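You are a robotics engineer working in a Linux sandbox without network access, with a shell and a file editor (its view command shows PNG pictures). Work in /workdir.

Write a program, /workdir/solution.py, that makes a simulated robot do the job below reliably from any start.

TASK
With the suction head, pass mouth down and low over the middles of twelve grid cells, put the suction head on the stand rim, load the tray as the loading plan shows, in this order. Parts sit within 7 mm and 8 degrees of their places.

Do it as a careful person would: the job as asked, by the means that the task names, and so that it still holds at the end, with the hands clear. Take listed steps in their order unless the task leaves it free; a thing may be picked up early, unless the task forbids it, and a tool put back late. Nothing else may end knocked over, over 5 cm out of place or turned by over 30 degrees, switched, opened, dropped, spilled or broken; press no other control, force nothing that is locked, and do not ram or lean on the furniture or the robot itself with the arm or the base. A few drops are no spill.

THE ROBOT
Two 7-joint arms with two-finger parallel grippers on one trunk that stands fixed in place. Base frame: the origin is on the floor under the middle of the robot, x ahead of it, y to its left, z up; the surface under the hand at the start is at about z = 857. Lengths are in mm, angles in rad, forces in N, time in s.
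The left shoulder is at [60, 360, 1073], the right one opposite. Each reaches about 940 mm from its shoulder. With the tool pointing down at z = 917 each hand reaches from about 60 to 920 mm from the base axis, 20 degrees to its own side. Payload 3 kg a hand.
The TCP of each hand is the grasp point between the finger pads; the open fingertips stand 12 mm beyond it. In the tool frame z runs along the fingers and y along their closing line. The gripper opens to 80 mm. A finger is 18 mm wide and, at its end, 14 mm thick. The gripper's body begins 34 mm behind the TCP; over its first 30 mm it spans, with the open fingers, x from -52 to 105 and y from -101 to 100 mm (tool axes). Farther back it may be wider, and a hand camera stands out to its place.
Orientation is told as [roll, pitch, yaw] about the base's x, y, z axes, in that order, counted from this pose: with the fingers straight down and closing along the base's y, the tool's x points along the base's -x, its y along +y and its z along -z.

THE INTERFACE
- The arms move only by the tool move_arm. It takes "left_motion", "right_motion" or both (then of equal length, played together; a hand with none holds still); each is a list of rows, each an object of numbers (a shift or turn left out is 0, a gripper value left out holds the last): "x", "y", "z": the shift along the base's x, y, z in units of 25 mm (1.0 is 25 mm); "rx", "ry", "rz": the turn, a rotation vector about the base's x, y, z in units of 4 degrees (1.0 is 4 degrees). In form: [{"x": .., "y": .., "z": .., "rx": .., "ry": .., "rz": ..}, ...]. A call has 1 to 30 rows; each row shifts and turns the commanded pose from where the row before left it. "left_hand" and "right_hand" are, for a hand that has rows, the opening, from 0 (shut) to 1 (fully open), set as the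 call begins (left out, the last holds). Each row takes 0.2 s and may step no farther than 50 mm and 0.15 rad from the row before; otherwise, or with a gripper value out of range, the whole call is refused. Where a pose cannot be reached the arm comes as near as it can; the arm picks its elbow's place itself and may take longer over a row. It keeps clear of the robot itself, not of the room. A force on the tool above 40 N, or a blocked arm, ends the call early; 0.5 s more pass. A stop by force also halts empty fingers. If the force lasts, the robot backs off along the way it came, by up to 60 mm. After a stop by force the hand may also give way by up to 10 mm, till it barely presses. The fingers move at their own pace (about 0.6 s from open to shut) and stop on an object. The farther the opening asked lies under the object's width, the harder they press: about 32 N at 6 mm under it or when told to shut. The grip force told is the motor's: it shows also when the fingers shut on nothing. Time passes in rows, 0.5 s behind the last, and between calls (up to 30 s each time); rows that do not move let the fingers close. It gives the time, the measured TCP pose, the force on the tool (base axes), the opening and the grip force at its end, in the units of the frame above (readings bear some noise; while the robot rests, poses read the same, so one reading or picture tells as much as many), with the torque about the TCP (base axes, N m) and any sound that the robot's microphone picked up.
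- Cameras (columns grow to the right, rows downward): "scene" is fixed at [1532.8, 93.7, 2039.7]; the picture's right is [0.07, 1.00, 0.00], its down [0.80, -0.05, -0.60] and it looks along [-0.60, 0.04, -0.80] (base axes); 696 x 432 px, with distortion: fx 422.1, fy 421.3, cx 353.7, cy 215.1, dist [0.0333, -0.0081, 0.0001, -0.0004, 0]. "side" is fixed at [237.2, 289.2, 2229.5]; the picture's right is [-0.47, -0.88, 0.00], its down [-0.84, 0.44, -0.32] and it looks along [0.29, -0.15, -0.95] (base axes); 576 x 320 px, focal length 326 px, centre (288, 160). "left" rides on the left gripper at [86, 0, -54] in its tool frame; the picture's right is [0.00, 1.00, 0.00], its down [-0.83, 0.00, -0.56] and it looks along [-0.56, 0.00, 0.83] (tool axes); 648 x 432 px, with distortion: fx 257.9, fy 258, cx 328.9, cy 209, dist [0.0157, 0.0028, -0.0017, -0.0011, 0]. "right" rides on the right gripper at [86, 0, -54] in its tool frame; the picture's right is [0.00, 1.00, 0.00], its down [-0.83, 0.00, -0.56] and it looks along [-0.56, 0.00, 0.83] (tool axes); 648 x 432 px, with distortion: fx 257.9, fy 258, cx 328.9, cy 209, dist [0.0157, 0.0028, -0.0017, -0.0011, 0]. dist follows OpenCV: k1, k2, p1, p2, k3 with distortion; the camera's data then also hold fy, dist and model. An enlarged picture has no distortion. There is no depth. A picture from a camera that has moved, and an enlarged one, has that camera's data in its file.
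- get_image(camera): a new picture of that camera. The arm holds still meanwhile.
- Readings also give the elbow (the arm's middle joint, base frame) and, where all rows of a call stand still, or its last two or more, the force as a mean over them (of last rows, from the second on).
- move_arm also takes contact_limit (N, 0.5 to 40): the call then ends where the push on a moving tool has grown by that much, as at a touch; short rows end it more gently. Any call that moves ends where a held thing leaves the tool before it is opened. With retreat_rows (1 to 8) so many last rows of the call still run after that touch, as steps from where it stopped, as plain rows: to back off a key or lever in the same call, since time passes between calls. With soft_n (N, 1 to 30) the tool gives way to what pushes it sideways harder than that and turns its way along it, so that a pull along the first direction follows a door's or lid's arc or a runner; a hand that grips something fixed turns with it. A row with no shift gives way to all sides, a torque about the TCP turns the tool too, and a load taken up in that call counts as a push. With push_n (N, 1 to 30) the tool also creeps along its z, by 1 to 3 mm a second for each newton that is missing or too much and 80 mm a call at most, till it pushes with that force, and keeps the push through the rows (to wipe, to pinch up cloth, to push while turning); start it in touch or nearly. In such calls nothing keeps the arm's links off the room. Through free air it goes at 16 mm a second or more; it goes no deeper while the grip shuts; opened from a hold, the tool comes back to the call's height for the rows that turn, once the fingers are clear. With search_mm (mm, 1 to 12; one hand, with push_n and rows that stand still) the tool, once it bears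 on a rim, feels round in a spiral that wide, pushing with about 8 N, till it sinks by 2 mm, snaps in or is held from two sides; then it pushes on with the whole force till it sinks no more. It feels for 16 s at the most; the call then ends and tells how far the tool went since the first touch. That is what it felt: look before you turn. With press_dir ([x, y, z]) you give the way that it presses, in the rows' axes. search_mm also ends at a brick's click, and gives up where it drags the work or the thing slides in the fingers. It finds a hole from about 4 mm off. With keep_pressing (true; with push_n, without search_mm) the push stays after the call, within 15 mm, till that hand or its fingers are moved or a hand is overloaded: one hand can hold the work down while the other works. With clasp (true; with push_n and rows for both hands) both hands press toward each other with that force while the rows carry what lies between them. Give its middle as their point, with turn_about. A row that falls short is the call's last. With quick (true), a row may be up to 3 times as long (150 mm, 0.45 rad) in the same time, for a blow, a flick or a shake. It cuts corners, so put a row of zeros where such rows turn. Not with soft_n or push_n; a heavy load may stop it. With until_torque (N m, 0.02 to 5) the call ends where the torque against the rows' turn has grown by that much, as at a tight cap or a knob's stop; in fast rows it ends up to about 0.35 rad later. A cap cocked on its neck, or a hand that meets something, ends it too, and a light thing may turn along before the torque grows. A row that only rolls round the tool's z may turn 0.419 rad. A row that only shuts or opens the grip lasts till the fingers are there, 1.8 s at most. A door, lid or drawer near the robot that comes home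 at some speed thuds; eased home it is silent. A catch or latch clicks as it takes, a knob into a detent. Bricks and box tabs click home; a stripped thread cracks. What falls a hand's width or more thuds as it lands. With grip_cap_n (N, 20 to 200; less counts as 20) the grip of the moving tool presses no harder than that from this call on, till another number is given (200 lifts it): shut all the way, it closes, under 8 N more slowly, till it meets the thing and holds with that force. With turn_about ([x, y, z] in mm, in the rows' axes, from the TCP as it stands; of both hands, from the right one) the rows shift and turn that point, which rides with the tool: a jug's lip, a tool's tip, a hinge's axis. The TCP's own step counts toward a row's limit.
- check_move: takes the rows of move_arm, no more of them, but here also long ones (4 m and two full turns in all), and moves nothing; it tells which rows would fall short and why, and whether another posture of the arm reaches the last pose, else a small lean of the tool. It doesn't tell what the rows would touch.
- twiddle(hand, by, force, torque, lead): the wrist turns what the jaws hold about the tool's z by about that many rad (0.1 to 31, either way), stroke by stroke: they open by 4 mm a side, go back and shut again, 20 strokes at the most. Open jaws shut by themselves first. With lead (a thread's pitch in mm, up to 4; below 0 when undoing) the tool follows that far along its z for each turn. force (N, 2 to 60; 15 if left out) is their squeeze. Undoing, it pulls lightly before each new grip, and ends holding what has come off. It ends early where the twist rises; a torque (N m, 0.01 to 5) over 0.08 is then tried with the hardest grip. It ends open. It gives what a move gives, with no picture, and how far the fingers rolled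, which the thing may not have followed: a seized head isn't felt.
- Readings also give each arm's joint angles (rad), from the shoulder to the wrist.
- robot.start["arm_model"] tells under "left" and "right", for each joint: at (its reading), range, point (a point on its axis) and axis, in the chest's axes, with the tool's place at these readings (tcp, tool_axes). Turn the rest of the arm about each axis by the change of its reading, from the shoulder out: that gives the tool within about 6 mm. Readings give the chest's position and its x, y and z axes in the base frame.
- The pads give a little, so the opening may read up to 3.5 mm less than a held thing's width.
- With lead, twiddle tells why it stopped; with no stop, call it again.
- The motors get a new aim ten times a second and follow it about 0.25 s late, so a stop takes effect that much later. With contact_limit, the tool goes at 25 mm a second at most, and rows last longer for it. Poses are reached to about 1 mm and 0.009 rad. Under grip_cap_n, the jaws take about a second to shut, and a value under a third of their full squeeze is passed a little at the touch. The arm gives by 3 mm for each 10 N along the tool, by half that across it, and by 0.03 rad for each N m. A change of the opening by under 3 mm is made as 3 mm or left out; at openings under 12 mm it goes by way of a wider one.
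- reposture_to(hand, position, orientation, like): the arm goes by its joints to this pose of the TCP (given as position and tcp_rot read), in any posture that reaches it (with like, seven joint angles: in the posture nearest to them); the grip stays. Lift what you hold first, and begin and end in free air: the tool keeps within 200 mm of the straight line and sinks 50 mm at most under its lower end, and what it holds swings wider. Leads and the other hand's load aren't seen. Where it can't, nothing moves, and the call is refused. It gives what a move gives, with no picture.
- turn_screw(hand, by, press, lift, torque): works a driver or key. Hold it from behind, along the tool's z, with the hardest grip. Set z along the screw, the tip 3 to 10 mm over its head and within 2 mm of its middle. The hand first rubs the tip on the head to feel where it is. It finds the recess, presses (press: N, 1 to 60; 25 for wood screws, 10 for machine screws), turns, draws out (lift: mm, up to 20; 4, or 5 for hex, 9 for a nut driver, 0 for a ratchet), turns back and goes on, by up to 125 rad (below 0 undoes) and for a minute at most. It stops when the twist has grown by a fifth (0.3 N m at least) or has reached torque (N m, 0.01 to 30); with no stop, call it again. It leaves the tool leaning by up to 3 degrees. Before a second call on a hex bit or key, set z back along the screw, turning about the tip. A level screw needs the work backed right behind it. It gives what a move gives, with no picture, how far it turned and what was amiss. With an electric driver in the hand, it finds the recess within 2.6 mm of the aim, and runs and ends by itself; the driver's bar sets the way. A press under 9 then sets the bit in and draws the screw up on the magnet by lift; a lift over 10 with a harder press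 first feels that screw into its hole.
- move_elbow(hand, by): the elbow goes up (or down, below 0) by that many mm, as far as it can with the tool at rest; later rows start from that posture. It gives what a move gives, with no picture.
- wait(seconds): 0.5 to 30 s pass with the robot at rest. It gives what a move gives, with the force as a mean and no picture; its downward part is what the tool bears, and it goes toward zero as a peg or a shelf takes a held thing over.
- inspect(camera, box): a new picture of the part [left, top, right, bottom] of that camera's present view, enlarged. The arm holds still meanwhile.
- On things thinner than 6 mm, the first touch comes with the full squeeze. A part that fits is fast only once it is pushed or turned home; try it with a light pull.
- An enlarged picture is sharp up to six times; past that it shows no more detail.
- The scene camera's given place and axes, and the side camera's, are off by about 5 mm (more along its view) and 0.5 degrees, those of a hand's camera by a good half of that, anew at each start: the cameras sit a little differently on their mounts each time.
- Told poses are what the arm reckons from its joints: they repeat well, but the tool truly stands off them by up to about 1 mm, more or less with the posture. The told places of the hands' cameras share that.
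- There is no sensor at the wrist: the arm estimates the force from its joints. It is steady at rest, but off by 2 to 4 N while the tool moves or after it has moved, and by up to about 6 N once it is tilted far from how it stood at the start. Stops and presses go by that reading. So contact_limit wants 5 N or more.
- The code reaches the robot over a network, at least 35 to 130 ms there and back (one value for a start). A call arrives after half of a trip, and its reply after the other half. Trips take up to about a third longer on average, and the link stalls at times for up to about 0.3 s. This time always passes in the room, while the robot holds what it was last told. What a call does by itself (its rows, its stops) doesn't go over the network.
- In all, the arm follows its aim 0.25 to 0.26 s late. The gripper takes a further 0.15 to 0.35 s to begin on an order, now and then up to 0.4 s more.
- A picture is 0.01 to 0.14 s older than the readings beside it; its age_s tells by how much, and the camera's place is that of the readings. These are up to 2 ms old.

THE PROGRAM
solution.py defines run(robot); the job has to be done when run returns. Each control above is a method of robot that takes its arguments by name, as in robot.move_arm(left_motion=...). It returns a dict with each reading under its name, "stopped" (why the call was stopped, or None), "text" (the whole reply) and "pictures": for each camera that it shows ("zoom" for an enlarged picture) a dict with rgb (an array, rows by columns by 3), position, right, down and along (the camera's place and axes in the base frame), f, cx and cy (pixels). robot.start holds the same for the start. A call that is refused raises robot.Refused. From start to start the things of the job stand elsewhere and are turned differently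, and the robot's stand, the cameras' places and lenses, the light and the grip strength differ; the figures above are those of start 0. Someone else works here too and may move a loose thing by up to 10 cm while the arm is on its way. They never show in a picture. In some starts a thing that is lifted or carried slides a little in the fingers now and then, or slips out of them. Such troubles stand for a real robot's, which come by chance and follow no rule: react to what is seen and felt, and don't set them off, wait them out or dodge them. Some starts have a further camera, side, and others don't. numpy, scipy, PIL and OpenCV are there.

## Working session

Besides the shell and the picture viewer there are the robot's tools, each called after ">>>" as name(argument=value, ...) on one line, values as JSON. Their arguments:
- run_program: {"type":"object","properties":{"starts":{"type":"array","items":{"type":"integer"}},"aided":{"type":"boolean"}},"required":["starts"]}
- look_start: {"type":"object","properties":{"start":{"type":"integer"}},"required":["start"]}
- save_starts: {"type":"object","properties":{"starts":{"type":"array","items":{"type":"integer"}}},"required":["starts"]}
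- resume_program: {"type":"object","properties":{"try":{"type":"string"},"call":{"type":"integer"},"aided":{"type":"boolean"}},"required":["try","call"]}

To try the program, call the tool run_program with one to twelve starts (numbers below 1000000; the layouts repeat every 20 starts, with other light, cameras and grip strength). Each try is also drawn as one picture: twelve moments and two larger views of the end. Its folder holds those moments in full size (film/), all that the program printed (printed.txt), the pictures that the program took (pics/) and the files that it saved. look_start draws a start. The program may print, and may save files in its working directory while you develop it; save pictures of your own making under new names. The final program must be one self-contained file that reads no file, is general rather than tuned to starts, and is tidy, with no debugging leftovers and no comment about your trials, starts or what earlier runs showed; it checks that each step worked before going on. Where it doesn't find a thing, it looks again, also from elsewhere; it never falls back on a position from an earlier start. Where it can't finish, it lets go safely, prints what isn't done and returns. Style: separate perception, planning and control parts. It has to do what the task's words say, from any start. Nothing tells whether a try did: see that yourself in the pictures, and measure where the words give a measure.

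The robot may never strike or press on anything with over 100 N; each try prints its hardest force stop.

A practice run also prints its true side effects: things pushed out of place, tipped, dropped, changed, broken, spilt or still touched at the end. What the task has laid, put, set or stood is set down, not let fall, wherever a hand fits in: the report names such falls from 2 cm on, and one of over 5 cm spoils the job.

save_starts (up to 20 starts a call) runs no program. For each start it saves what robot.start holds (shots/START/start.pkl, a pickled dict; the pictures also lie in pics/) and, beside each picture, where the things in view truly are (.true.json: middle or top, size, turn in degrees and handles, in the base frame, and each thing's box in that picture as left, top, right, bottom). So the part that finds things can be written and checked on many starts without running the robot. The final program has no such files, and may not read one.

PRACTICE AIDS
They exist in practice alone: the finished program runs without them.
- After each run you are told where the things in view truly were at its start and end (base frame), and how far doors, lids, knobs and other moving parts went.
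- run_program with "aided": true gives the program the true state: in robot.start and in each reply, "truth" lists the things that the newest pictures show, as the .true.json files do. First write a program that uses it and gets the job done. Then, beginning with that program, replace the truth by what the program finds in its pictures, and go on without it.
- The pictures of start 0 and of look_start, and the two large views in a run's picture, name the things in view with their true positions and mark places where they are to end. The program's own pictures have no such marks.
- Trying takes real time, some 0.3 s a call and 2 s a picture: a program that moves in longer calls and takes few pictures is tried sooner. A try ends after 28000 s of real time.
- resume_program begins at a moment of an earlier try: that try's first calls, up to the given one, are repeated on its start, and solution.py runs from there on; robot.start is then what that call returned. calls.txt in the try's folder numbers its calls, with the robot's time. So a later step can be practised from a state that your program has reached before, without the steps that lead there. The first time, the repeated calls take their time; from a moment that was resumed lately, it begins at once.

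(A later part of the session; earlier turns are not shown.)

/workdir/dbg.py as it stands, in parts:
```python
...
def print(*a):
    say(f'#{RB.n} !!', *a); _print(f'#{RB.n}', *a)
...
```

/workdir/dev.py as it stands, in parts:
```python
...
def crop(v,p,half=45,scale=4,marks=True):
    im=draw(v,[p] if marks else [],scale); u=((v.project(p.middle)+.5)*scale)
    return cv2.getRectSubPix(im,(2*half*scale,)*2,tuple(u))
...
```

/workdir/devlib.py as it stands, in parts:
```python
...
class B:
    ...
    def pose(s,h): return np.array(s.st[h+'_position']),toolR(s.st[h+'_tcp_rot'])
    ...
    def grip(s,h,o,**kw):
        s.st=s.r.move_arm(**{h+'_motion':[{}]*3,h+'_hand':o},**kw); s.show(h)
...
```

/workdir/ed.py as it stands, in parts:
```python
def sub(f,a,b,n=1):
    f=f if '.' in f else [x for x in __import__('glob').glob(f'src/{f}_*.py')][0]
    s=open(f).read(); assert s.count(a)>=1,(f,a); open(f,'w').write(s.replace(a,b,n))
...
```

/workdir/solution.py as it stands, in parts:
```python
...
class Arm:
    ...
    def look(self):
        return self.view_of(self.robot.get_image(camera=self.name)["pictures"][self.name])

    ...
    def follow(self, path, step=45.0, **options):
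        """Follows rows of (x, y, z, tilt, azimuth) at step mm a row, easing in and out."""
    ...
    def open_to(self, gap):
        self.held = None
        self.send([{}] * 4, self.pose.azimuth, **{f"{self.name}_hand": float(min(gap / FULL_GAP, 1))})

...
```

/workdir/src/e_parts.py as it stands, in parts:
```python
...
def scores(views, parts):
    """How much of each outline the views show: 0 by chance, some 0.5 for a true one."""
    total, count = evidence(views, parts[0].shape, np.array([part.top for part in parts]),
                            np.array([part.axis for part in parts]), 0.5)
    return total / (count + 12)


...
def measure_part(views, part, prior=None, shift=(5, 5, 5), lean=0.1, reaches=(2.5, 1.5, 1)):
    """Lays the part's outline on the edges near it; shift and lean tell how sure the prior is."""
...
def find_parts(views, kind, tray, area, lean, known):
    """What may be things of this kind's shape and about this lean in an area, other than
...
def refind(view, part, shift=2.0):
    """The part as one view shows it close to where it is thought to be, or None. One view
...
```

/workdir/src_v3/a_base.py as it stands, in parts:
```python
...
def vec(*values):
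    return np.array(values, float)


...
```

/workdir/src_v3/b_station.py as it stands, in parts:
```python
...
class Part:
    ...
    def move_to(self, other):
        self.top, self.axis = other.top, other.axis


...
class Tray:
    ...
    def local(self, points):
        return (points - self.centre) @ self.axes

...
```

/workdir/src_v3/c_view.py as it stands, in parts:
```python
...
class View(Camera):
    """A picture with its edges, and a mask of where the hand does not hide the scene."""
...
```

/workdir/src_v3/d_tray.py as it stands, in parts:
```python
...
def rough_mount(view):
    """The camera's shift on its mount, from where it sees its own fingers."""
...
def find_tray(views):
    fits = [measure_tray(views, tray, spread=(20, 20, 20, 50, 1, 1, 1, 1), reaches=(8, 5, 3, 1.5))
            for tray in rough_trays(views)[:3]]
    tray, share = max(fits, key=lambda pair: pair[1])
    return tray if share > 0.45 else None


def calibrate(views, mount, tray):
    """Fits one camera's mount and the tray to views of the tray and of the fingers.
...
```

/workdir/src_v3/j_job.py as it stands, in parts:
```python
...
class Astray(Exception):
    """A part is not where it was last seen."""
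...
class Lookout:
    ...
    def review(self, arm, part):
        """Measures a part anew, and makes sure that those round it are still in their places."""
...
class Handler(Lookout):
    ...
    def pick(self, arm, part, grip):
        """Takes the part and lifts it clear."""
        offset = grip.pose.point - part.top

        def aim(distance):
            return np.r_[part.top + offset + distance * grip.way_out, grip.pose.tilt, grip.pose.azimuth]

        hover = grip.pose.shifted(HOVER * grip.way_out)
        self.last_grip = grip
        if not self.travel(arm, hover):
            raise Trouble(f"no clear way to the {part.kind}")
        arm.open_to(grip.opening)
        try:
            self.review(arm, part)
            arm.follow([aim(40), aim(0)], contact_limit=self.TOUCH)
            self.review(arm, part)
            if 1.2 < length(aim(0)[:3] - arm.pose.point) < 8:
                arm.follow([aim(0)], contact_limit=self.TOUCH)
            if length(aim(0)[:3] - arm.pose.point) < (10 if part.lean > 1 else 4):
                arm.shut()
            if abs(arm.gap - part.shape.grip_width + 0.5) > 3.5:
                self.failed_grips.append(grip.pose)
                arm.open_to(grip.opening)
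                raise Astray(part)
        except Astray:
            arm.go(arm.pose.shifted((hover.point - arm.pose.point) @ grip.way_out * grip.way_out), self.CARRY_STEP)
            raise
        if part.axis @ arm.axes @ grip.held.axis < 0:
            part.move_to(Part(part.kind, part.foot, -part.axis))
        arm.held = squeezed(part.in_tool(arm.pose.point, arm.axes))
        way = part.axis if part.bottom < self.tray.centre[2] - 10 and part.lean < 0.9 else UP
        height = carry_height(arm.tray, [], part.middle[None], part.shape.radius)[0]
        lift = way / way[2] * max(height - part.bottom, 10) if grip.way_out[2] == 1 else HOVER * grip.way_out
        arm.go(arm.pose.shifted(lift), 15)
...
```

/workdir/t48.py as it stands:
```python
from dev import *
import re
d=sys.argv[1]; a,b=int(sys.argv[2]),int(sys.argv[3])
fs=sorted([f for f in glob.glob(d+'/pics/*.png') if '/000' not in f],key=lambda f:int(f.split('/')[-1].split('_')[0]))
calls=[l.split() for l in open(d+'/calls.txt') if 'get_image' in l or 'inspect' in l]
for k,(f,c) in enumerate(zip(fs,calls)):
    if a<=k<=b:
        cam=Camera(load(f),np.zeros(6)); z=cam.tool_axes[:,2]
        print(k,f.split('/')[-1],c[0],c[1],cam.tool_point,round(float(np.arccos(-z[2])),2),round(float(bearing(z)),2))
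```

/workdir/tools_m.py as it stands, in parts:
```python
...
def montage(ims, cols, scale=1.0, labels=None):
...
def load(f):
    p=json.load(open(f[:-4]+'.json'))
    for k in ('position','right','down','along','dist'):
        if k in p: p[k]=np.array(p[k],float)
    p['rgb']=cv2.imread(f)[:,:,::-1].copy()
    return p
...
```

```bash
cd /workdir && cat src/g_motion.py && sed -n 1,60p src/c_view.py
```

```text
# =============================================================================
# Planning: reach, clearance and paths
# =============================================================================

SWINGS = np.arange(-0.3, 4.65, 0.1)     # turns of the hand from straight out that the wrist allows
BLOCKED = 1e4
HOVER = 75.0                            # how far from a part the hand stops to look at it
TIPS = lattice((-9, 9), (0, 14), (12, -5))
HAND = np.r_[lattice((-22, 0, 22), np.linspace(-101, 101, 9), (-35,), (3,)),
             lattice((-30, 30), np.linspace(-101, 101, 7), (-52, -100), (4,)),
             lattice((-52,), (-18, 18), (-47, -80), (3,)),                  # bracket
             lattice((68, 105), (-18, 18), (-38, -72), (3,)),               # camera
             [(0, 0, -130, 55), (0, 0, -207, 62)]]                          # x, y, z, radius


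def finger_tips(gap):
    return np.concatenate([(TIPS + vec(0, gap / 2, 0)) * vec(1, side, 1) for side in (1, -1)])


class Limb:
    """The reach and bulk of one arm, with its elbow up."""
    UPPER, FORE, FORE_BEND, HUB, OFFSET = 326.6, 392.8, 0.212, 207.0, 88.0

    def __init__(self, side, shoulder):
        self.side, self.shoulder = side, shoulder

    def azimuth(self, points, swings):
        return bearing(points - self.shoulder) + self.side * swings

    def swing(self, pose):
        return self.side * (pose.azimuth - bearing(pose.point - self.shoulder))

    def easy_joints(self, pose):
        """Rough joint angles of the posture with the elbow up."""
        return vec(-self.side * bearing(pose.point - self.shoulder), 0.3, 0, 2, 0, 0.8, self.swing(pose) - np.pi)

    def posture(self, points, axes, gap):
        """The strain of the posture (0 at ease, 1 at a joint's limit) and balls round the arm."""
        along = axes[..., 2]
        hub = points - self.HUB * along
        out = level(bearing(hub - self.shoulder))
        across = np.cross(UP, out)
        back = unit(np.cross(across, along))
        wrist = hub + self.OFFSET * back
        span = length(wrist - self.shoulder)
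        corner = np.arccos(np.clip((span ** 2 + self.FORE ** 2 - self.UPPER ** 2) / (2 * span * self.FORE), -1, 1))
        drop = corner - np.arcsin((wrist[..., 2] - self.shoulder[2]) / span)
        bend = np.arctan2(-along[..., 2], dot(along, out)) - drop - self.FORE_BEND
        strain = np.max([(span - 660) / 57.5, (370 - span) / 100, (0.05 - bend) / 0.52, 0 * span], 0)
        to_elbow = np.sin(drop)[..., None] * UP - np.cos(drop)[..., None] * out
        housing = [hub + 110 * (np.cos(roll) * back + np.sin(roll) * np.cross(along, back))
                   for roll in (-1.1, -0.55, 0, 0.55, 1.1)]              # however the wrist is rolled
        forearm = housing + [wrist + 110 * to_elbow, wrist + 220 * to_elbow]
        tips = finger_tips(gap)
        hand = points[..., None, :] + np.r_[tips, HAND[:, :3]] @ np.swapaxes(axes, -1, -2)
        radii = np.r_[np.zeros(len(tips)), HAND[:, 3], [58] * len(housing), 70, 65]
        return strain, np.concatenate([hand, np.stack(forearm, -2)], -2), radii


def ground(local, margin=0.0):
    """The height of the station under points of the tray's frame, at its highest nearby."""
    height = np.where(inside(local, GRID_AREA, -margin), 0, PLATE)
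    for area, beyond in ((PLATE_AREA, RAIL), (WELL_AREA, RIM), (STAND_AREA, BENCH)):
        height = np.where(inside(local, area, margin), height, beyond)
    return height


def clearance(tray, parts, balls, radii):
    """The least distances of each set of balls from loose things and from furniture, and the
    height of each ball over the ground."""
    local = tray.local(balls)
    on_carrier = (radii > 0) & (inside(local, CARRIER_AREAS[0]) | inside(local, CARRIER_AREAS[1]))
    over_ground = local[..., 2] - radii - np.where(on_carrier, CARRIER, ground(local, radii / 2))
    from_furniture = from_parts = np.full(over_ground.shape[:-1], 99.0)
    for box, points in [(box, local) for box in FURNITURE] + [(BOARD_BOX, (local - BOARD_MIDDLE) @ BOARD_AXES)]:
        if (distance_from(box, points[..., 0, :]) < 600).any():
            from_furniture = np.minimum(from_furniture, (distance_from(box, points) - radii - 1).min(-1))
    low, high = balls.reshape(-1, 3).min(0, initial=1e4) - 110, balls.reshape(-1, 3).max(0, initial=-1e4) + 110
    for part in parts:
        if (part.middle < low).any() or (part.middle > high).any():
            continue
        off = balls - part.middle
        height = off @ part.axis
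        radial = np.sqrt(np.maximum(dot(off, off) - height ** 2, 0)) - part.shape.radius - 2
        distance = np.hypot(np.maximum(radial, 0), np.maximum(abs(height) - part.shape.height / 2, 0))
        from_parts = np.minimum(from_parts, (distance - radii - 0.5).min(-1))
    return from_parts, from_furniture, over_ground


def pose_costs(limb, tray, parts, points, azimuths, tilts, gap, berth=0.0):
    """What it costs to hold the hand at each of these poses; BLOCKED where it cannot be, or
    where the wrist has less than the berth under it."""
    axes = tool_axes(azimuths, tilts)
    points = np.broadcast_to(points, axes.shape[:-1])
    strain, balls, radii = limb.posture(points, axes, gap)
    swing = limb.side * (azimuths - bearing(points - limb.shoulder))
    cost = 2 * strain ** 2 + 0.4 * abs(swing) ** 0.8
    blocked = (strain > 1) | (swing < SWINGS[0] - 0.1) | (swing > SWINGS[-1] + 0.1)
    if tray is not None:
        from_parts, from_furniture, over_ground = clearance(tray, parts, balls, radii)
        under_wrist = over_ground[..., radii > 50].min(-1)
        cost += sum(weight * np.exp(-abs(room) / scale) for room, weight, scale
                    in ((from_parts, 4, 4), (from_furniture, 6, 15), (under_wrist, 8, 12)))
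        blocked |= np.min([from_parts, from_furniture, over_ground.min(-1), under_wrist - berth], 0) < 0
    return np.where(blocked, BLOCKED, cost)


def way_out(limb, tray, points, axes):
    """How the hand leaves these poses and comes to them: straight up, or, under furniture,
    back along its fingers."""
    upward, backward = (np.min([clearance(tray, [], *limb.posture(points + share * HOVER * way, axes, FULL_GAP)[1:])[1]
                                for share in (0.5, 1)], 0) for way in (UP, -axes[..., 2]))
    return np.where((upward >= np.minimum(backward, 15))[..., None], UP, -axes[..., 2])


def cheapest_path(costs, start, goal):
    """The cheapest chain of neighbouring entries of a table, as rows of indices."""
    index = np.arange(costs.size).reshape(costs.shape)
    pairs = [(index[:-1], index[1:], 1), (index[:, :-1], index[:, 1:], 1),
             (index[:-1, :-1], index[1:, 1:], 1.4), (index[:-1, 1:], index[1:, :-1], 1.4)]
    a, b = (np.concatenate([pair[k].ravel() for pair in pairs]) for k in (0, 1))
    steps = np.concatenate([np.full(pair[0].size, pair[2]) for pair in pairs])
    graph = sparse.csr_matrix((steps * (costs.flat[a] + costs.flat[b]), (a, b)), (costs.size,) * 2)
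    _, towards = dijkstra(graph, directed=False, indices=index[goal], return_predecessors=True)
    chain = [index[start]]
    while chain[-1] != index[goal]:
        chain.append(towards[chain[-1]])
    return np.c_[np.unravel_index(chain, costs.shape)]


def smoothed(values, sigma):
    """Rounds the corners of a sequence and keeps its ends."""
    pad = int(4 * sigma) + 1
    padded = np.pad(np.asarray(values, float), ((pad, pad), (0, 0)), "reflect", reflect_type="odd")
    return ndimage.gaussian_filter1d(padded, sigma, axis=0)[pad:-pad]


def interpolate(at, knots, values):
    return np.stack([np.interp(at, knots, column) for column in np.transpose(values)], -1)


def evenly(corners, step):
    """Rows at even steps along a chain of rows of (x, y, z, tilt)."""
    corners = np.array(corners)
    way = np.r_[0, np.cumsum(length(np.diff(corners, axis=0) * vec(1, 1, 1, 120)) + 1)]
    return interpolate(np.linspace(0, way[-1], int(way[-1] / step) + 2), way, corners)


def steer(limb, tray, parts, track, start, goal, gap):
    """Turns the hand along a track of (x, y, z, tilt) so that it stays in reach and clear.
    Gives rows of (x, y, z, tilt, azimuth), or None."""
    azimuths = limb.azimuth(track[:, None, :3], SWINGS)
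    costs = pose_costs(limb, tray, parts, track[:, None, :3], azimuths, track[:, 3:], gap)
    ends = [(row, int(abs(SWINGS - limb.swing(pose)).argmin())) for row, pose in ((0, start), (len(track) - 1, goal))]
    costs[ends[0]] = costs[ends[1]] = 0
    chain = cheapest_path(costs + 2, *ends)
    if costs[tuple(chain.T)].max() >= BLOCKED:
        return None
    path = np.c_[track[chain[:, 0]], azimuths[tuple(chain.T)]]
    path = np.r_[[np.r_[track[0], start.azimuth]], path[1:-1], [np.r_[track[-1], goal.azimuth]]]
    return smoothed(path, 0.8)


def plan_travel(limb, tray, parts, start, goal, gap):
    """A path for the empty hand: up, across and down; or None."""
    base = tray.centre[2] if tray else min(start.point[2], goal.point[2]) - 140
    for rise in (140, 200, 300, 400):
        z = max(base + rise, min(start.point[2], goal.point[2]))
        if length((start.point - goal.point)[:2]) < 110 and rise == 140:
            z = max(base + 115, min(start.point[2], goal.point[2]))
        corners = [np.r_[pose.point[:2], max(pose.point[2], z) if lifted else pose.point[2], pose.tilt]
                   for pose, lifted in ((start, False), (start, True), (goal, True), (goal, False))]
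        path = steer(limb, tray, parts, evenly(corners, 20), start, goal, gap)
        if path is not None:
            return path
    return None


def plan_views(limb, tray, parts, eye, tilts=(0.55, 0.4, 0.7, 0.2), swing=0.0):
    """Poses, the best first, that put the camera at the eye, about this far swung."""
    swings, tilt = lattice(SWINGS, tilts).T
    azimuths = limb.azimuth(eye, swings)
    points = eye - tool_axes(azimuths, tilt) @ CAMERA_POINT
    costs = pose_costs(limb, tray, parts, points, azimuths, tilt, FULL_GAP)
    costs += 3 * abs(tilt - tilts[0]) + abs(swings - swing)
    return [Pose(points[k], azimuths[k], tilt[k]) for k in np.argsort(costs) if costs[k] < BLOCKED]


def plan_stretch(limb, tray, goal):
    """A pose on the way to the goal, far from everything, where the arm may change its posture."""
    point = tray.world(vec(-150, np.clip(tray.local(goal.point)[1], -420, 320), 270))
    return Pose(point, limb.azimuth(point, np.clip(limb.swing(goal), 0.7, 4)), 0.2)
# =============================================================================
# Perception: pictures and their edges
# =============================================================================

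CAMERA_POINT = vec(86, 0, -53.5)                      # the hand camera in the tool frame
CAMERA_AXES = np.array([[0, 1, 0], [-0.8268, 0, -0.5625], [-0.5625, 0, 0.8268]]).T


def sample(image, pixels, interpolation=cv2.INTER_LINEAR):
    """The image's values at any array of pixel positions; zero outside it."""
    flat = pixels.reshape(-1, 2).astype(np.float32)
    padded = np.pad(flat, ((0, -len(flat) % 512), (0, 0))).reshape(-1, 512, 2)
    values = cv2.remap(image, padded, None, interpolation).reshape(-1, *image.shape[2:])
    return values[:len(flat)].reshape(pixels.shape[:-1] + image.shape[2:])


def blurred(image, sigma):
    return cv2.GaussianBlur(image, (0, 0), sigma)


def slopes(image):
    return [cv2.Scharr(image, -1, *way, scale=1 / 32) for way in ((1, 0), (0, 1))]


class Camera:
    """A hand camera at one moment: its lens, its place, and the tool that it rides on."""

    def __init__(self, picture, error):
        self.focal = vec(picture["f"], picture.get("fy", picture["f"]))
        self.centre = vec(picture["cx"], picture["cy"]) - 0.5
        self.dist = picture.get("dist", (0, 0, 0, 0, 0))
        told = np.array([picture[k] for k in ("right", "down", "along")], float).T
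        self.told = Rotation.from_matrix(told).as_matrix(), vec(*picture["position"])
        self.tool_axes = self.told[0] @ CAMERA_AXES.T
        self.tool_point = self.told[1] - self.tool_axes @ CAMERA_POINT
        self.mount(error)

    def mount(self, error):
        """Corrects the told place by a turn (mrad) and a shift, both in the camera's axes."""
        self.axes = self.told[0] @ turn(error[:3] / 1000)
        self.origin = self.told[1] + self.told[0] @ error[3:]

    def project(self, points):
        local = (points - self.origin) @ self.axes
        x, y = np.clip(np.moveaxis(local[..., :2] / np.maximum(local[..., 2:], 1e-3), -1, 0), -3, 3)
        k1, k2, p1, p2, k3 = self.dist
        r2 = x * x + y * y
        radial = 1 + r2 * (k1 + r2 * (k2 + r2 * k3))
        bent = np.stack([x * radial + 2 * p1 * x * y + p2 * (r2 + 2 * x * x),
                         y * radial + 2 * p2 * x * y + p1 * (r2 + 2 * y * y)], -1)
        return np.where(local[..., 2:] > 10, bent * self.focal + self.centre, -1e4)

    def from_tool(self, points):
        return self.tool_point + points @ self.tool_axes.T


class View(Camera):
    """A picture with its edges, and a mask of where the hand does not hide the scene."""

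    def __init__(self, picture, error, gap, tray=None):
```

```bash
cd /workdir && cat tools_m.py | head -30; sed -n 60,130p src/c_view.py; grep -n "def calibrate" -A32 src/d_tray.py; ls runs/025_start20016/pics | head -30 | tr '\n' ' '
```

```text
import cv2, numpy as np, pickle, json, glob
def montage(ims, cols, scale=1.0, labels=None):
    ims=[cv2.resize(i,None,fx=scale,fy=scale,interpolation=cv2.INTER_AREA if scale<1 else cv2.INTER_CUBIC) if scale!=1 else i.copy() for i in ims]
    h=max(i.shape[0] for i in ims); w=max(i.shape[1] for i in ims)
    rows=(len(ims)+cols-1)//cols
    out=np.zeros((rows*h,cols*w,3),np.uint8)
    for k,i in enumerate(ims):
        if i.ndim==2: i=cv2.cvtColor(i,cv2.COLOR_GRAY2BGR)
        if labels: cv2.putText(i,str(labels[k]),(4,16),0,0.55,(0,0,255),2)
        out[k//cols*h:k//cols*h+i.shape[0],k%cols*w:k%cols*w+i.shape[1]]=i
    return out
def load(f):
    p=json.load(open(f[:-4]+'.json'))
    for k in ('position','right','down','along','dist'):
        if k in p: p[k]=np.array(p[k],float)
    p['rgb']=cv2.imread(f)[:,:,::-1].copy()
    return p
def proj(p,X):
    d=np.asarray(X,float)-p['position']
    z=d@p['along']; x=d@p['right']/z; y=d@p['down']/z
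    if 'dist' in p:
        k1,k2,p1,p2,k3=p['dist']; r2=x*x+y*y; s=1+k1*r2+k2*r2*r2
        x,y=x*s+2*p1*x*y+p2*(r2+2*x*x), y*s+p1*(r2+2*y*y)+2*p2*x*y
    return np.stack([p['cx']+p['f']*x,p['cy']+p.get('fy',p['f'])*y],-1)
def rect(p,cx,cy,z,hx,hy,s):
    xs=cx+hx-np.arange(int(2*hx*s))/s; ys=cy+hy-np.arange(int(2*hy*s))/s
    X=np.stack(np.broadcast_arrays(xs[:,None],ys[None,:],z),-1)
    uv=proj(p,X).astype(np.float32)
    return cv2.remap(p['rgb'][:,:,::-1],uv[...,0],uv[...,1],cv2.INTER_CUBIC)
def things(s):
    def __init__(self, picture, error, gap, tray=None):
        super().__init__(picture, error)
        self.gap, self.tray = gap, tray
        self.rgb = np.asarray(picture["rgb"], np.float32)
        fine = blurred(self.rgb, 0.9)
        self.slopes = slopes(fine)
        du, dv = slopes(fine - blurred(self.rgb, 3.0))
        energy = dot(du, du) + dot(dv, dv)
        self.noise = np.sqrt(np.percentile(energy, 30)) + 0.05
        scale = np.maximum(energy, 1.3 * blurred(energy, 2.0)) + (2.5 * self.noise) ** 2
        # The edges' direction as a doubled angle, of about unit length on a crisp edge.
        self.grains = {0: np.dstack([dot(du, du) - dot(dv, dv), 2 * dot(du, dv)]) / scale[..., None]}
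        self.mask_hand()

    def mask_hand(self):
        self.clear = np.zeros(self.rgb.shape[:2], np.float32)
        self.clear[4:-4, 4:-4] = 1
        for side in (-1, 1):
            for piece in FINGER_PIECES:
                self.hide(self.from_tool((piece + vec(0, self.gap / 2, 0)) * vec(1, side, 1)))
        self.hide(self.from_tool(lattice((-30, 32), (-60, 60), (-35, -40))))

    def hide(self, points):
        hull = cv2.convexHull(self.project(points).round().astype(np.int32))
        cv2.fillConvexPoly(self.clear, hull, 0.0)

    def hide_part(self, part):
        corners = lattice((-1, 1), (-1, 1), (0, 1)) * vec(part.shape.radius, part.shape.radius, part.shape.height)
        self.hide(part.foot + corners @ np.array([*crosswise(part.axis), part.axis]))

    def sees(self, points):
        return sample(self.clear, self.project(points)) > 0.5

    def trace(self, points, tangents):
        """The pixels of points on a line, and the line's normals in the picture."""
        pixels = self.project(points)
        along = unit(self.project(points + tangents) - pixels)
        return pixels, along[..., ::-1] * vec(1, -1)

    def grain(self, slack):
        """The edges' directions, smeared by about this many pixels."""
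        slack = round(2 * slack) / 2
        if slack not in self.grains:
            self.grains[slack] = blurred(self.grains[0], slack) * float(np.hypot(1, slack))
        return self.grains[slack]

    def support(self, points, tangents, slack=0.0):
        """How well (0 to 1) the picture shows an edge at each point, whether the point is in
        view, and the edge's direction as a complex number of doubled angle."""
        pixels, normals = self.trace(points, tangents)
        c, s = np.moveaxis(sample(self.grain(slack), pixels), -1, 0)
        direction = (normals[..., 0] + 1j * normals[..., 1]) ** 2
        agreement = c * direction.real + s * direction.imag
        return np.clip(2 * agreement - np.hypot(c, s), 0, 1), sample(self.clear, pixels) > 0.5, direction

    def find_edges(self, points, tangents, reach, polarity=0):
        """Looks across a line for its edge, within reach (mm). With polarity 1, only for one
        that is brighter to the left of the line. Gives pixels, normals and weights."""
        pixels, normals = self.trace(points, tangents)
        span = 1.0 + reach * self.focal[0] / length(points - self.origin)
        steps = np.linspace(-1, 1, 41)
        probes = pixels[:, None] + normals[:, None] * (span[:, None] * steps)[..., None]
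        du, dv = (sample(slope, probes, cv2.INTER_CUBIC) for slope in self.slopes)
        u, v = normals[:, None, :1], normals[:, None, 1:]
        across, along = du * u + dv * v, du * v - dv * u
        strength = polarity * across.sum(-1) / np.sqrt(3) if polarity else length(across)
        peak = (strength >= np.roll(strength, 1, 1)) & (strength >= np.roll(strength, -1, 1))
        peak &= (strength > 2.5 * length(along)) & (abs(steps) < 1)
        worth = np.where(peak, np.maximum(strength - 2 * self.noise, 0), 0)
        best = (np.sqrt(worth) * (1 - 0.6 * steps ** 2)).argmax(1)
        rows = np.arange(len(points))
96:def calibrate(views, mount, tray):
97-    """Fits one camera's mount and the tray to views of the tray and of the fingers.
98-    Each view may be off a little on its own, as the arm's told pose is."""
99-    def model(numbers):
100-        lines = []
101-        for view, slip in zip(views, numbers[14:].reshape(-1, 3)):
102-            view.mount(numbers[:6])
103-            lines.append((view, *pad_lines(view), np.ones(80, bool), 0))
104-            lines += tray_lines(view, Tray.from_numbers(numbers[6:14] + np.r_[slip, np.zeros(5)]))
105-        return lines
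106-
107-    slips = np.zeros(3 * len(views))
108-    spread = np.r_[MOUNT_SPREAD, 10, 10, 10, 30, 2, 2, 2, 2, slips + 0.3]
109-    numbers, shares = fit_edges(model, np.r_[mount, tray.numbers, slips],
110-                                np.r_[np.zeros(6), tray.numbers, slips], spread, (3, 2, 1, 0.7))
111-    pads, bars, holes = np.reshape(shares, (-1, 3)).mean(0)
112-    return (numbers[:6], Tray.from_numbers(numbers[6:14])) if min(pads, bars, holes) > 0.5 else None
113-
000_left.json 000_left.png 000_right.json 000_right.png 000_scene.json 000_scene.png 000_side.json 000_side.png 004_left.json 004_left.png 007_left.json 007_left.png 009_left.json 009_left.png 014_left.json 014_left.png 015_zoom.json 015_zoom.png 018_left.json 018_left.png 020_left.json 020_left.png 023_left.json 023_left.png 025_left.json 025_left.png 028_left.json 028_left.png 030_left.json 030_left.png 
```

```bash
cd /workdir && cat src/i_arm.py
```

```text
# =============================================================================
# Control: one arm
# =============================================================================

class Dropped(Exception):
    """The held part has left the fingers; part tells where it last was."""

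    def __init__(self, arm, part):
        super().__init__(f"the {part.kind} slipped out")
        self.arm, self.part = arm, part


class Arm:
    ROW_TURN = 0.12

    def __init__(self, robot, name):
        self.robot, self.name = robot, name
        start = robot.start
        shoulder = start["chest position"] + start["arm_model"][name]["point"][0] @ np.array(start["chest axes"])
        self.limb = Limb(1 if name == "left" else -1, shoulder)
        self.mount = np.zeros(6)
        self.tray = None             # where this arm's own readings put the tray
        self.held = None             # the held part, in the tool frame
        self.bias = np.zeros(3)      # from the told tool point to the one in the camera's data
        self.note(start, self.limb.side * np.pi)

    def note(self, reading, azimuth):
        self.reading = reading
        self.gap = reading[f"{self.name}_finger_gap"]
        axes = Rotation.from_euler("xyz", reading[f"{self.name}_tcp_rot"]).as_matrix() * vec(-1, 1, -1)
        self.set_pose(reading[f"{self.name}_position"] + self.bias, axes, azimuth)

    def set_pose(self, point, axes, near_azimuth):
        turned = bearing(np.cross(UP, axes[:, 1])) - near_azimuth
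        azimuth = near_azimuth + (turned + np.pi) % (2 * np.pi) - np.pi
        self.axes = axes
        self.pose = Pose(point, azimuth, np.arctan2(axes[:, 2] @ level(azimuth), -axes[2, 2]))

    def view_of(self, picture):
        view = View(picture, self.mount, self.gap, self.tray)
        self.bias = self.bias + view.tool_point - self.pose.point
        self.set_pose(view.tool_point, view.tool_axes, self.pose.azimuth)
        return view

    def look(self):
        return self.view_of(self.robot.get_image(camera=self.name)["pictures"][self.name])

    def look_closer(self, view, points):
        """An enlarged picture of the part of the view that shows these points."""
        pixels = view.project(points)
        size = vec(*view.rgb.shape[1::-1])
        half = size * np.clip(((np.ptp(pixels, axis=0) + 16) / size).max(), 1 / 6, 1) / 2
        middle = np.clip((pixels.min(0) + pixels.max(0)) / 2, half, size - half)
        box = [int(edge) for edge in np.r_[middle - half, middle + half]]
        return self.view_of(self.robot.inspect(camera=self.name, box=box)["pictures"]["zoom"])

    def send(self, rows, azimuth, **options):
        """Plays rows; tells whether they ran to their end."""
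        reply = self.robot.move_arm(**{f"{self.name}_motion": rows}, **options)
        self.note(reply, azimuth)
        if self.held and ("left the tool" in str(reply["stopped"]) or self.gap < self.held.shape.grip_width - 7):
            lost, self.held = self.held, None
            raise Dropped(self, lost.in_room(self.pose.point, self.axes))
        return not reply["stopped"]

    def follow(self, path, step=45.0, **options):
        """Follows rows of (x, y, z, tilt, azimuth) at step mm a row, easing in and out."""
        path = np.r_[[np.r_[self.pose.point, self.pose.tilt, self.pose.azimuth]], path]
        moves = np.diff(path, axis=0)
        way = np.r_[0, np.cumsum(np.maximum(length(moves[:, :3]) / step, length(moves[:, 3:]) / self.ROW_TURN) + 1e-6)]
        cuts = np.linspace(0, way[-1], int(way[-1] / 22) + 2)
        for begin, end in zip(cuts, cuts[1:]):
            count = int(end - begin) + 3
            pace = np.minimum(np.minimum(np.arange(count), np.arange(count)[::-1]) * 0.4 + 0.3, 1)
            stations = interpolate(begin + (end - begin) * np.cumsum(pace) / pace.sum(), way, path)
            points = np.r_[[self.pose.point], stations[:, :3]]
            axes = np.r_[[self.axes], tool_axes(stations[:, 4], stations[:, 3])]
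            turns = Rotation.from_matrix(axes[1:] @ np.swapaxes(axes[:-1], 1, 2)).as_rotvec(degrees=True)
            rows = [dict(zip(("x", "y", "z", "rx", "ry", "rz"), row))
                    for row in np.c_[np.diff(points, axis=0) / 25, turns / 4].tolist()]
            if not self.send(rows + [{}] * (2 if end == cuts[-1] else 0), stations[:, 4].mean(), **options):
                return False
            if length(self.pose.point - points[-1]) > 12:
                return False
        return True

    def go(self, pose, step=45.0, **options):
        return self.follow([np.r_[pose.point, pose.tilt, pose.azimuth]], step, **options)

    def run_path(self, path, step=45.0):
        """Follows a path through free air; tells whether it got to its end."""
        if not self.follow(path, step):
            return False
        return length(self.pose.point - path[-1, :3]) < 2.5 or self.follow(path[-1:], step)

    @property
    def blocked(self):
        return "blocked" in str(self.reading["stopped"])

    @property
    def twisted(self):
        """Whether the elbow or the wrist has wandered so far round that a joint may come to its limit."""
        angles = self.reading[f"{self.name}_joint angles"]
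        return abs(angles[2]) > 0.95 or abs(angles[4]) > 1.55

    def untwist(self, pose):
        """Goes to the pose by the joints, in a posture with the elbow up."""
        angles = Rotation.from_matrix(pose.axes * vec(-1, 1, -1)).as_euler("xyz")
        with suppress(self.robot.Refused):
            self.note(self.robot.reposture_to(hand=self.name, position=(pose.point - self.bias).tolist(),
                                              orientation=angles.tolist(), like=self.limb.easy_joints(pose).tolist()),
                      pose.azimuth)

    def open_to(self, gap):
        self.held = None
        self.send([{}] * 4, self.pose.azimuth, **{f"{self.name}_hand": float(min(gap / FULL_GAP, 1))})

    def shut(self):
        self.send([{}] * 6, self.pose.azimuth, **{f"{self.name}_hand": 0.0})
```

```bash
cd /workdir && cat > t49.py <<'E'
from dev import *
class Replay:
    """Views of a run of the final build (no trace), calibrated offline."""
    def __init__(s,d):
        s.d=d; s.cal={}
        s.fs={int(f.split('/')[-1].split('_')[0]):f for f in glob.glob(d+'/pics/*.png') if '/000' not in f}
        vs=[]; s.m={}
        for a in ('left','right'):
            p=load(f'{d}/pics/000_{a}.png'); s.m[a]=rough_mount(View(p,np.zeros(6),80)); vs.append(View(p,s.m[a],80))
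        s.tray=find_tray(vs)
    def calib(s,a):
        if a not in s.cal:
            fs=[s.fs[k] for k in sorted(s.fs) if a in s.fs[k]][:3]
            s.cal[a]=calibrate([View(load(f),s.m[a],80) for f in fs],s.m[a],s.tray)
        return s.cal[a]
    def view(s,n,gap=80):
        a='left' if 'left' in s.fs[n] else 'right'; m,t=s.calib(a)
        return View(load(s.fs[n]),m,gap,t)
if __name__=='__main__':
    R=Replay('runs/025_start20016'); m,t=R.calib('left')
    vs=[R.view(n) for n in (322,324,326,328)]
    x,y,_=t.local(vec(700,400,890))
    f=find_parts(vs,'aluminium blank',t,(x-80,x+80,y-80,y+80),np.pi/2,[])
    for s_,p in f: print(round(s_,2),p.top,p.axis)
    p=f[0][1]
    ims=[]
    for h,c in ((316,318),(352,354),(368,370),(384,386),(678,680)):
        v=R.view(h,70); q=refind(v,p); w=R.view(c,70)
        spread=vec(4,4,.3); fit=measure_part([w],q,q,spread,0.012)
        print(h,q.top,scores([v],[q]).round(2),c,(100*scores([w],[q,fit])).round(),fit.top-q.top,refind(w,q) is not None)
        ims.append(crop(w,q,90,3))
    cv2.imwrite('v/a.png',montage(ims[:2]+ims[-1:],3))
E
python t49.py
```

```text
0.47 [700.4 407.3 887.8] [0. 1. 0.]
316 [699.8 406.7 885.8] [0.5] 318 [14. 24.] [0.  0.1 0.5] False
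352 [699.7 406.7 885.7] [0.5] 354 [ 6. 15.] [0.1 0.3 0.7] False
368 [699.8 406.6 885.9] [0.5] 370 [ 7. 21.] [0.3 0.3 0.6] False
384 [699.7 408.5 887.5] [0.4] 386 [12. 15.] [ 0.4 -0.9 -0.7] False
678 [699.5 408.8 887.6] [0.4] 680 [ 8. 20.] [ 0.3 -1.5 -0.6] False
```

View /workdir/v/a.png

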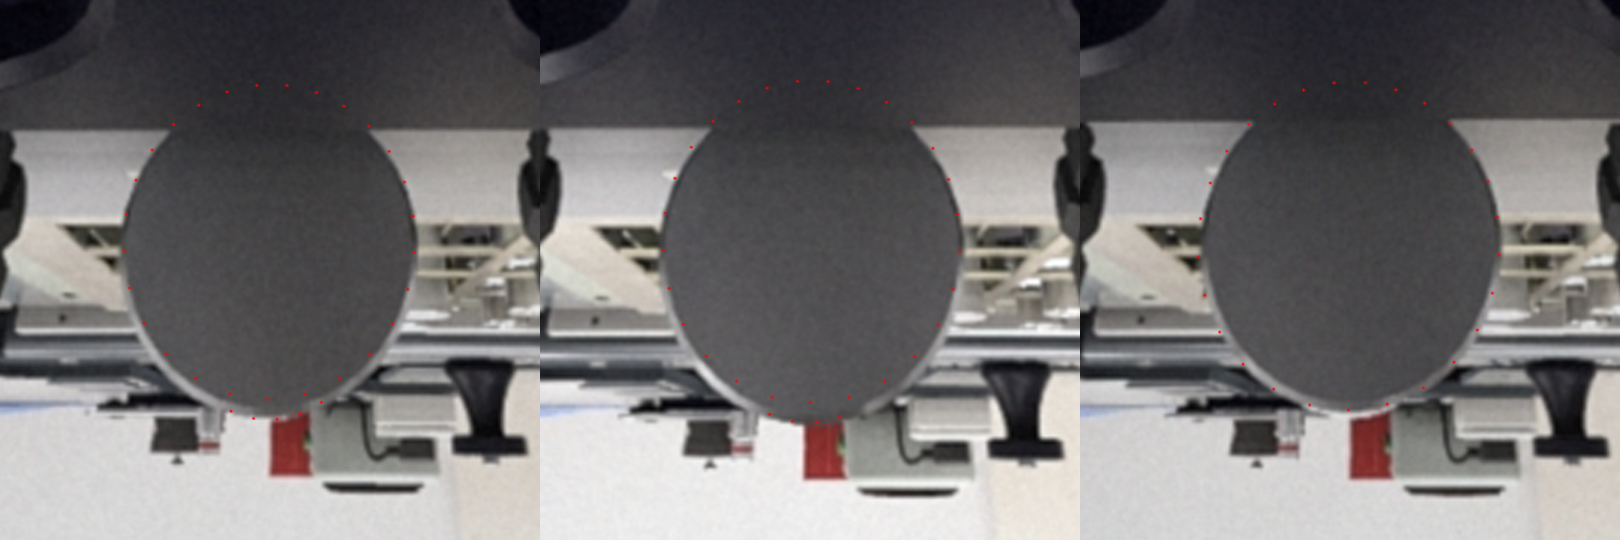

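```bash
cd /workdir && python t48.py runs/025_start17010 14 62 | sed 's/\.png//; s/  */ /g' | awk '{$1=""; print}' | paste - - | cut -c1-150; echo; python t48.py runs/025_start16009 60 200 | sed 's/\.png//; s/  */ /g' | awk '{$1=""; print}' | paste - - | cut -c1-150
```

```text
 055_right 40 105.2 [ 375.5 -561.9 1058.9] 0.56 -2.09	 057_right 42 107.5 [ 427.1 -439. 1058.8] 0.55 -1.73
 060_right 44 111.9 [ 463.1 -445.8 1079.7] 0.2 -0.22	 062_right 46 114.3 [ 493.7 -580. 1059.1] 0.55 -0.46
 064_right 48 116.8 [ 676.6 -585.4 1059.1] 0.55 -0.35	 067_right 50 119.0 [ 673.9 -454.2 1059.6] 0.55 -0.16
 070_right 52 152.1 [ 588.6 -142.9 1058.5] 0.55 0.38	 072_right 54 154.3 [ 592. -40. 1059.2] 0.55 0.55
 074_right 56 156.9 [ 789.8 -35.5 1058.7] 0.55 0.42	 076_right 58 159.0 [ 788. -138.9 1058.8] 0.55 0.3
 081_left 62 201.2 [ 788.3 -108.5 989.3] 0.84 -0.58	 084_left 64 205.6 [ 789.8 -109.1 916. ] 0.85 -0.57
 088_left 68 211.4 [ 790.5 -109. 926.5] 0.85 -0.58	 092_left 71 217.9 [636.8 50.9 904.1] 0.83 1.11
 094_left 73 220.5 [637. 113.5 904.1] 0.84 1.3	 096_left 75 223.0 [636.7 178.8 905.7] 0.84 1.31
 098_left 77 225.6 [636.2 243.7 904.8] 0.85 1.2	 100_left 79 228.1 [700.5 244.9 906.2] 0.85 0.73
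 103_left 81 230.7 [701.8 181.3 904.6] 0.85 0.62	 105_left 83 233.2 [702.1 116. 905. ] 0.84 0.73
 107_left 85 235.7 [702.5 51.3 904.7] 0.84 0.56	 109_left 87 238.2 [767.4 52.5 905.4] 0.85 0.19
 111_left 89 240.8 [767.7 116.4 903.6] 0.84 0.36	 114_left 91 243.3 [767.6 180. 904.4] 0.84 0.56
 116_left 93 245.8 [767.6 245.5 904.2] 0.84 0.63	 118_left 95 248.4 [834.1 244.8 904.7] 0.84 0.46
 120_left 97 251.0 [833.6 181.6 904.6] 0.84 0.38	 122_left 99 253.5 [833.6 117.5 904. ] 0.83 0.19
 125_left 101 256.2 [834.1 53.9 904.2] 0.83 -0.37	 127_left 103 258.9 [899. 54. 903.2] 0.84 -0.35
 129_left 105 261.4 [899.1 118. 903.3] 0.83 -0.28	 131_left 107 264.0 [899. 182. 904.2] 0.83 -0.21
 133_left 109 266.5 [899. 246.6 902.9] 0.83 -0.14	 135_left 111 269.0 [965. 246.5 902.8] 0.83 -0.12
 138_left 113 271.5 [967.3 182.8 903.3] 0.82 -0.2	 141_left 116 279.4 [417.2 19.2 949. ] 0.83 0.35
 148_left 122 289.0 [408.6 27.1 991.1] 0.83 0.35	 152_right 126 302.0 [ 419.7 19.5 1001.6] 0.5 0.81
 155_right 128 306.4 [418. 19.7 925.5] 0.5 0.81	 158_right 131 311.0 [417.1 20.8 951.6] 0.5 0.83
 160_right 133 316.6 [ 855.3 -124.6 927.9] 0.46 0.29	 167_right 139 326.2 [ 842.5 -127.6 978.3] 0.46 0.29
 170_right 142 334.6 [ 613.4 -526.5 1002.7] 0.5 -0.88	 172_right 144 339.4 [ 612.6 -526.8 928. ] 0.5 -0.9
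 176_right 147 344.4 [ 612.5 -527.1 950.5] 0.5 -0.89	 181_right 152 352.8 [ 462.8 -491.6 1058.1] 0.55 -1.51
 183_right 154 355.0 [ 458.9 -366.6 1058.4] 0.55 -1.42	 189_right 159 367.3 [ 545.7 -408. 1058.7] 0.55 -0.09
 191_right 161 369.5 [ 547.3 -522.5 1058.9] 0.55 -0.33	

 182_right 155 349.2 [ 468.6 -230.3 1059.1] 0.55 -0.89	 184_right 157 351.2 [ 479. -348.5 1058.5] 0.55 -1.17
 189_left 161 371.5 [ 716.8 443.4 1001.6] 0.5 0.13	 191_left 163 375.8 [716.9 443.3 927.6] 0.5 0.13
 194_left 166 379.9 [716.9 443.3 952.6] 0.5 0.13	 196_left 168 384.6 [726. 26. 908.6] 0.51 -0.47
 200_left 171 390.1 [771. 4.1 856.5] 0.5 -0.45	 204_left 175 395.6 [760.2 9.5 921.9] 0.5 -0.47
 207_left 178 405.5 [ 536.4 434.6 1003.7] 0.6 1.57	 210_left 180 409.7 [536. 434.5 929.4] 0.6 1.55
 213_left 183 413.8 [536.3 434.1 953.4] 0.6 1.55	 216_left 186 422.1 [736.8 33.1 908.5] 0.5 0.81
 219_left 189 427.5 [771.4 68.6 856.4] 0.5 0.82	 224_left 193 432.9 [759.8 73.3 921.2] 0.5 0.81
 227_left 196 441.0 [ 839.1 504.5 1002.8] 0.5 0.18	 229_left 198 445.5 [838.7 503.1 926.6] 0.5 0.19
 232_left 201 449.8 [838.2 504.2 951.1] 0.5 0.19	 236_left 204 457.4 [658.7 28.5 908.4] 0.51 -0.51
 239_left 207 462.7 [703.1 3.5 856.6] 0.51 -0.5	 243_left 211 468.3 [692.5 8.8 922.3] 0.51 -0.5
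 246_left 214 476.4 [ 817.1 618.4 1002.2] 0.49 0.43	 248_left 216 480.8 [816.3 618.1 926.9] 0.5 0.43
 252_left 219 485.2 [816.6 617.8 951.6] 0.5 0.43	 254_left 221 491.5 [665.6 102.5 909. ] 0.52 -0.74
 257_left 224 496.9 [702.5 69.3 856.6] 0.51 -0.72	 261_left 228 502.5 [691.9 74.3 921.6] 0.51 -0.74
 265_left 231 510.2 [ 669.6 650.7 1003.1] 0.5 0.55	 267_left 233 514.5 [669.6 650.6 927.3] 0.5 0.55
 270_left 236 519.0 [670. 651.2 951.2] 0.5 0.55	 273_left 239 526.5 [668.9 93.7 923.2] 0.48 0.86
 276_left 242 532.5 [702. 131.2 857. ] 0.51 0.87	 281_left 246 538.1 [690. 135.6 922.3] 0.51 0.85
 284_left 249 545.6 [ 876.6 605.9 1001.6] 0.81 0.39	 286_left 251 549.8 [876.5 605.6 927.5] 0.8 0.39
 289_left 254 553.9 [876.7 605.5 952.2] 0.8 0.39	 292_left 257 564.9 [624.3 -47.7 909.7] 0.8 1.34
 296_left 260 570.3 [635.6 1.5 858. ] 0.8 1.34	 300_left 264 576.8 [625.1 8. 922.2] 0.8 1.34
 305_left 269 590.1 [ 561.6 682.8 1002.7] 0.5 0.57	 307_left 271 594.3 [563.1 682.2 927.5] 0.5 0.57
 311_left 274 598.4 [563.3 682.6 952. ] 0.5 0.58	 315_left 278 611.1 [599.8 102.1 909.9] 0.52 -0.77
 318_left 281 616.6 [635.6 67.4 857.9] 0.5 -0.78	 322_left 285 622.0 [625.2 73.3 923.3] 0.5 -0.78
 327_left 289 632.2 [810.6 660.9 972.9] 0.9 1.75	 329_left 291 636.4 [799.7 718.8 926.9] 0.9 1.76
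 332_left 294 641.3 [811.1 661.6 973.4] 0.9 1.76	 335_left 297 651.5 [413.5 -32.3 954. ] 0.92 0.57
 341_left 303 661.1 [405.8 -23.6 991.3] 0.92 0.57	 347_left 307 671.5 [ 432.1 -406.9 1000.5] 0.5 -1.11
 349_left 309 675.8 [ 433.6 -408.1 925.6] 0.5 -1.13	 352_left 312 680.0 [ 433.2 -408.7 952. ] 0.5 -1.11
 355_left 315 687.6 [791.7 99.6 923.4] 0.5 -0.66	 358_left 318 693.5 [832.4 69.3 856.6] 0.5 -0.67
 362_left 322 699.1 [821.1 72.8 922.5] 0.5 -0.66	 370_right 329 719.9 [ 417.1 -30.1 1004.4] 0.5 -0.34
 372_right 331 724.1 [417.5 -29. 928.5] 0.5 -0.35	 375_right 334 728.2 [417.3 -29.3 951.6] 0.5 -0.37
 377_right 336 732.6 [598.8 100.1 908.8] 0.49 0.72	 380_right 339 738.0 [635.8 132.8 855.6] 0.52 0.72
 385_right 343 743.7 [627.2 125.2 921.1] 0.52 0.7	 389_left 347 756.6 [605.6 -70.7 998.7] 0.55 -0.67
 391_left 349 759.1 [598.8 119.2 998.7] 0.55 -0.42	 393_left 351 761.6 [797.3 115.2 998.5] 0.55 -0.32
 395_left 353 763.8 [771.4 -59.4 998.8] 0.55 -0.53	
```

```bash
cd /workdir && cp solution.py solution_v4.py && rm -rf src_v4 && cp -r src src_v4 && python - <<'E'
from ed import *
sub('j','''            arm.follow([aim(40), aim(0)], contact_limit=self.TOUCH)
            self.review(arm, part)
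            if 1.2''','''            arm.follow([aim(40), aim(0)], contact_limit=self.TOUCH)
            if lying:                                   # seen end on now, it may hardly show
                part.move_to(refind(arm.look(), part) or part)
            else:
                self.review(arm, part)
            if 1.2''')
sub('j','''        offset = grip.pose.point - part.top

''','''        offset, lying = grip.pose.point - part.top, part.lean > 1

''')
sub('j','''(10 if part.lean > 1 else 4)''','''(10 if lying else 4)''')
sub('j','''                self.failed_grips.append(grip.pose)
                arm.open_to(grip.opening)
                raise Astray(part)
        except Astray:
''','''                arm.open_to(grip.opening)
                raise Astray(part)
        except Astray:
            self.failed_grips.append(grip.pose)
''')
E
grep -n "def pick" -A42 src/j_job.py; grep -n "class Part" -A45 src/b_station.py src/a_base.py | head -70
```

```text
195:    def pick(self, arm, part, grip):
196-        """Takes the part and lifts it clear."""
197-        offset, lying = grip.pose.point - part.top, part.lean > 1
198-
199-        def aim(distance):
200-            return np.r_[part.top + offset + distance * grip.way_out, grip.pose.tilt, grip.pose.azimuth]
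201-
202-        hover = grip.pose.shifted(HOVER * grip.way_out)
203-        self.last_grip = grip
204-        if not self.travel(arm, hover):
205-            raise Trouble(f"no clear way to the {part.kind}")
206-        arm.open_to(grip.opening)
207-        try:
208-            self.review(arm, part)
209-            arm.follow([aim(40), aim(0)], contact_limit=self.TOUCH)
210-            if lying:                                   # seen end on now, it may hardly show
211-                part.move_to(refind(arm.look(), part) or part)
212-            else:
213-                self.review(arm, part)
214-            if 1.2 < length(aim(0)[:3] - arm.pose.point) < 8:
215-                arm.follow([aim(0)], contact_limit=self.TOUCH)
216-            if length(aim(0)[:3] - arm.pose.point) < (10 if lying else 4):
217-                arm.shut()
218-            if abs(arm.gap - part.shape.grip_width + 0.5) > 3.5:
219-                arm.open_to(grip.opening)
220-                raise Astray(part)
221-        except Astray:
222-            self.failed_grips.append(grip.pose)
223-            arm.go(arm.pose.shifted((hover.point - arm.pose.point) @ grip.way_out * grip.way_out), self.CARRY_STEP)
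224-            raise
225-        if part.axis @ arm.axes @ grip.held.axis < 0:
226-            part.move_to(Part(part.kind, part.foot, -part.axis))
227-        arm.held = squeezed(part.in_tool(arm.pose.point, arm.axes))
228-        way = part.axis if part.bottom < self.tray.centre[2] - 10 and part.lean < 0.9 else UP
229-        height = carry_height(arm.tray, [], part.middle[None], part.shape.radius)[0]
230-        lift = way / way[2] * max(height - part.bottom, 10) if grip.way_out[2] == 1 else HOVER * grip.way_out
231-        arm.go(arm.pose.shifted(lift), 15)
232-        self.check_hold(arm)
233-
234-    def check_hold(self, arm):
235-        """Measures how the held part sits in the fingers; gives the view with the part masked."""
236-        view = arm.look()
237-        fit = refind_held(view, arm.held)
src/b_station.py:47:class Part:
src/b_station.py-48-    kind: str
src/b_station.py-49-    top: np.ndarray
src/b_station.py-50-    axis: np.ndarray
src/b_station.py-51-
src/b_station.py-52-    @property
src/b_station.py-53-    def shape(self):
src/b_station.py-54-        return SHAPES[self.kind]
src/b_station.py-55-
src/b_station.py-56-    @property
src/b_station.py-57-    def foot(self):
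src/b_station.py-58-        return self.top - self.shape.height * self.axis
src/b_station.py-59-
src/b_station.py-60-    @property
src/b_station.py-61-    def middle(self):
src/b_station.py-62-        return (self.top + self.foot) / 2
src/b_station.py-63-
src/b_station.py-64-    @property
src/b_station.py-65-    def spine(self):
src/b_station.py-66-        return np.linspace(self.top, self.foot, 7)[1::2]
src/b_station.py-67-
src/b_station.py-68-    @property
src/b_station.py-69-    def lean(self):
src/b_station.py-70-        return np.arccos(np.clip(self.axis[2], -1, 1))
src/b_station.py-71-
src/b_station.py-72-    @property
src/b_station.py-73-    def bottom(self):
src/b_station.py-74-        return min(self.top[2], self.foot[2]) - self.shape.radius * np.sin(self.lean)
src/b_station.py-75-
src/b_station.py-76-    def in_tool(self, point, axes):
src/b_station.py-77-        return Part(self.kind, (self.top - point) @ axes, self.axis @ axes)
src/b_station.py-78-
src/b_station.py-79-    def in_room(self, point, axes):
src/b_station.py-80-        return Part(self.kind, point + axes @ self.top, axes @ self.axis)
src/b_station.py-81-
src/b_station.py-82-    def move_to(self, other):
src/b_station.py-83-        self.top, self.axis = other.top, other.axis
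src/b_station.py-84-
src/b_station.py-85-
src/b_station.py-86-# The station is drawn in the tray's frame: origin on top of the grid's middle, x away from
src/b_station.py-87-# the robot. Cells are (row from the front edge, column from the left).
src/b_station.py-88-CELLS = [(row, column) for row in range(6) for column in range(4)]
src/b_station.py-89-NEST_CELLS = [cell for cell in CELLS if cell[1] >= 2]
src/b_station.py-90-CELL_PITCH, CELL_HALF = vec(65.84, 64.39), vec(28.7, 28.5)
src/b_station.py-91-HOLE_PITCH, HOLE_RADIUS = vec(67.45, 65.0), 18.6
src/b_station.py-92-FLOOR, NEST, PLATE, RAIL, RIM, BENCH, CARRIER = -45.0, -35.0, -7.0, 6.0, 20.0, 30.0, 43.0      # heights
```

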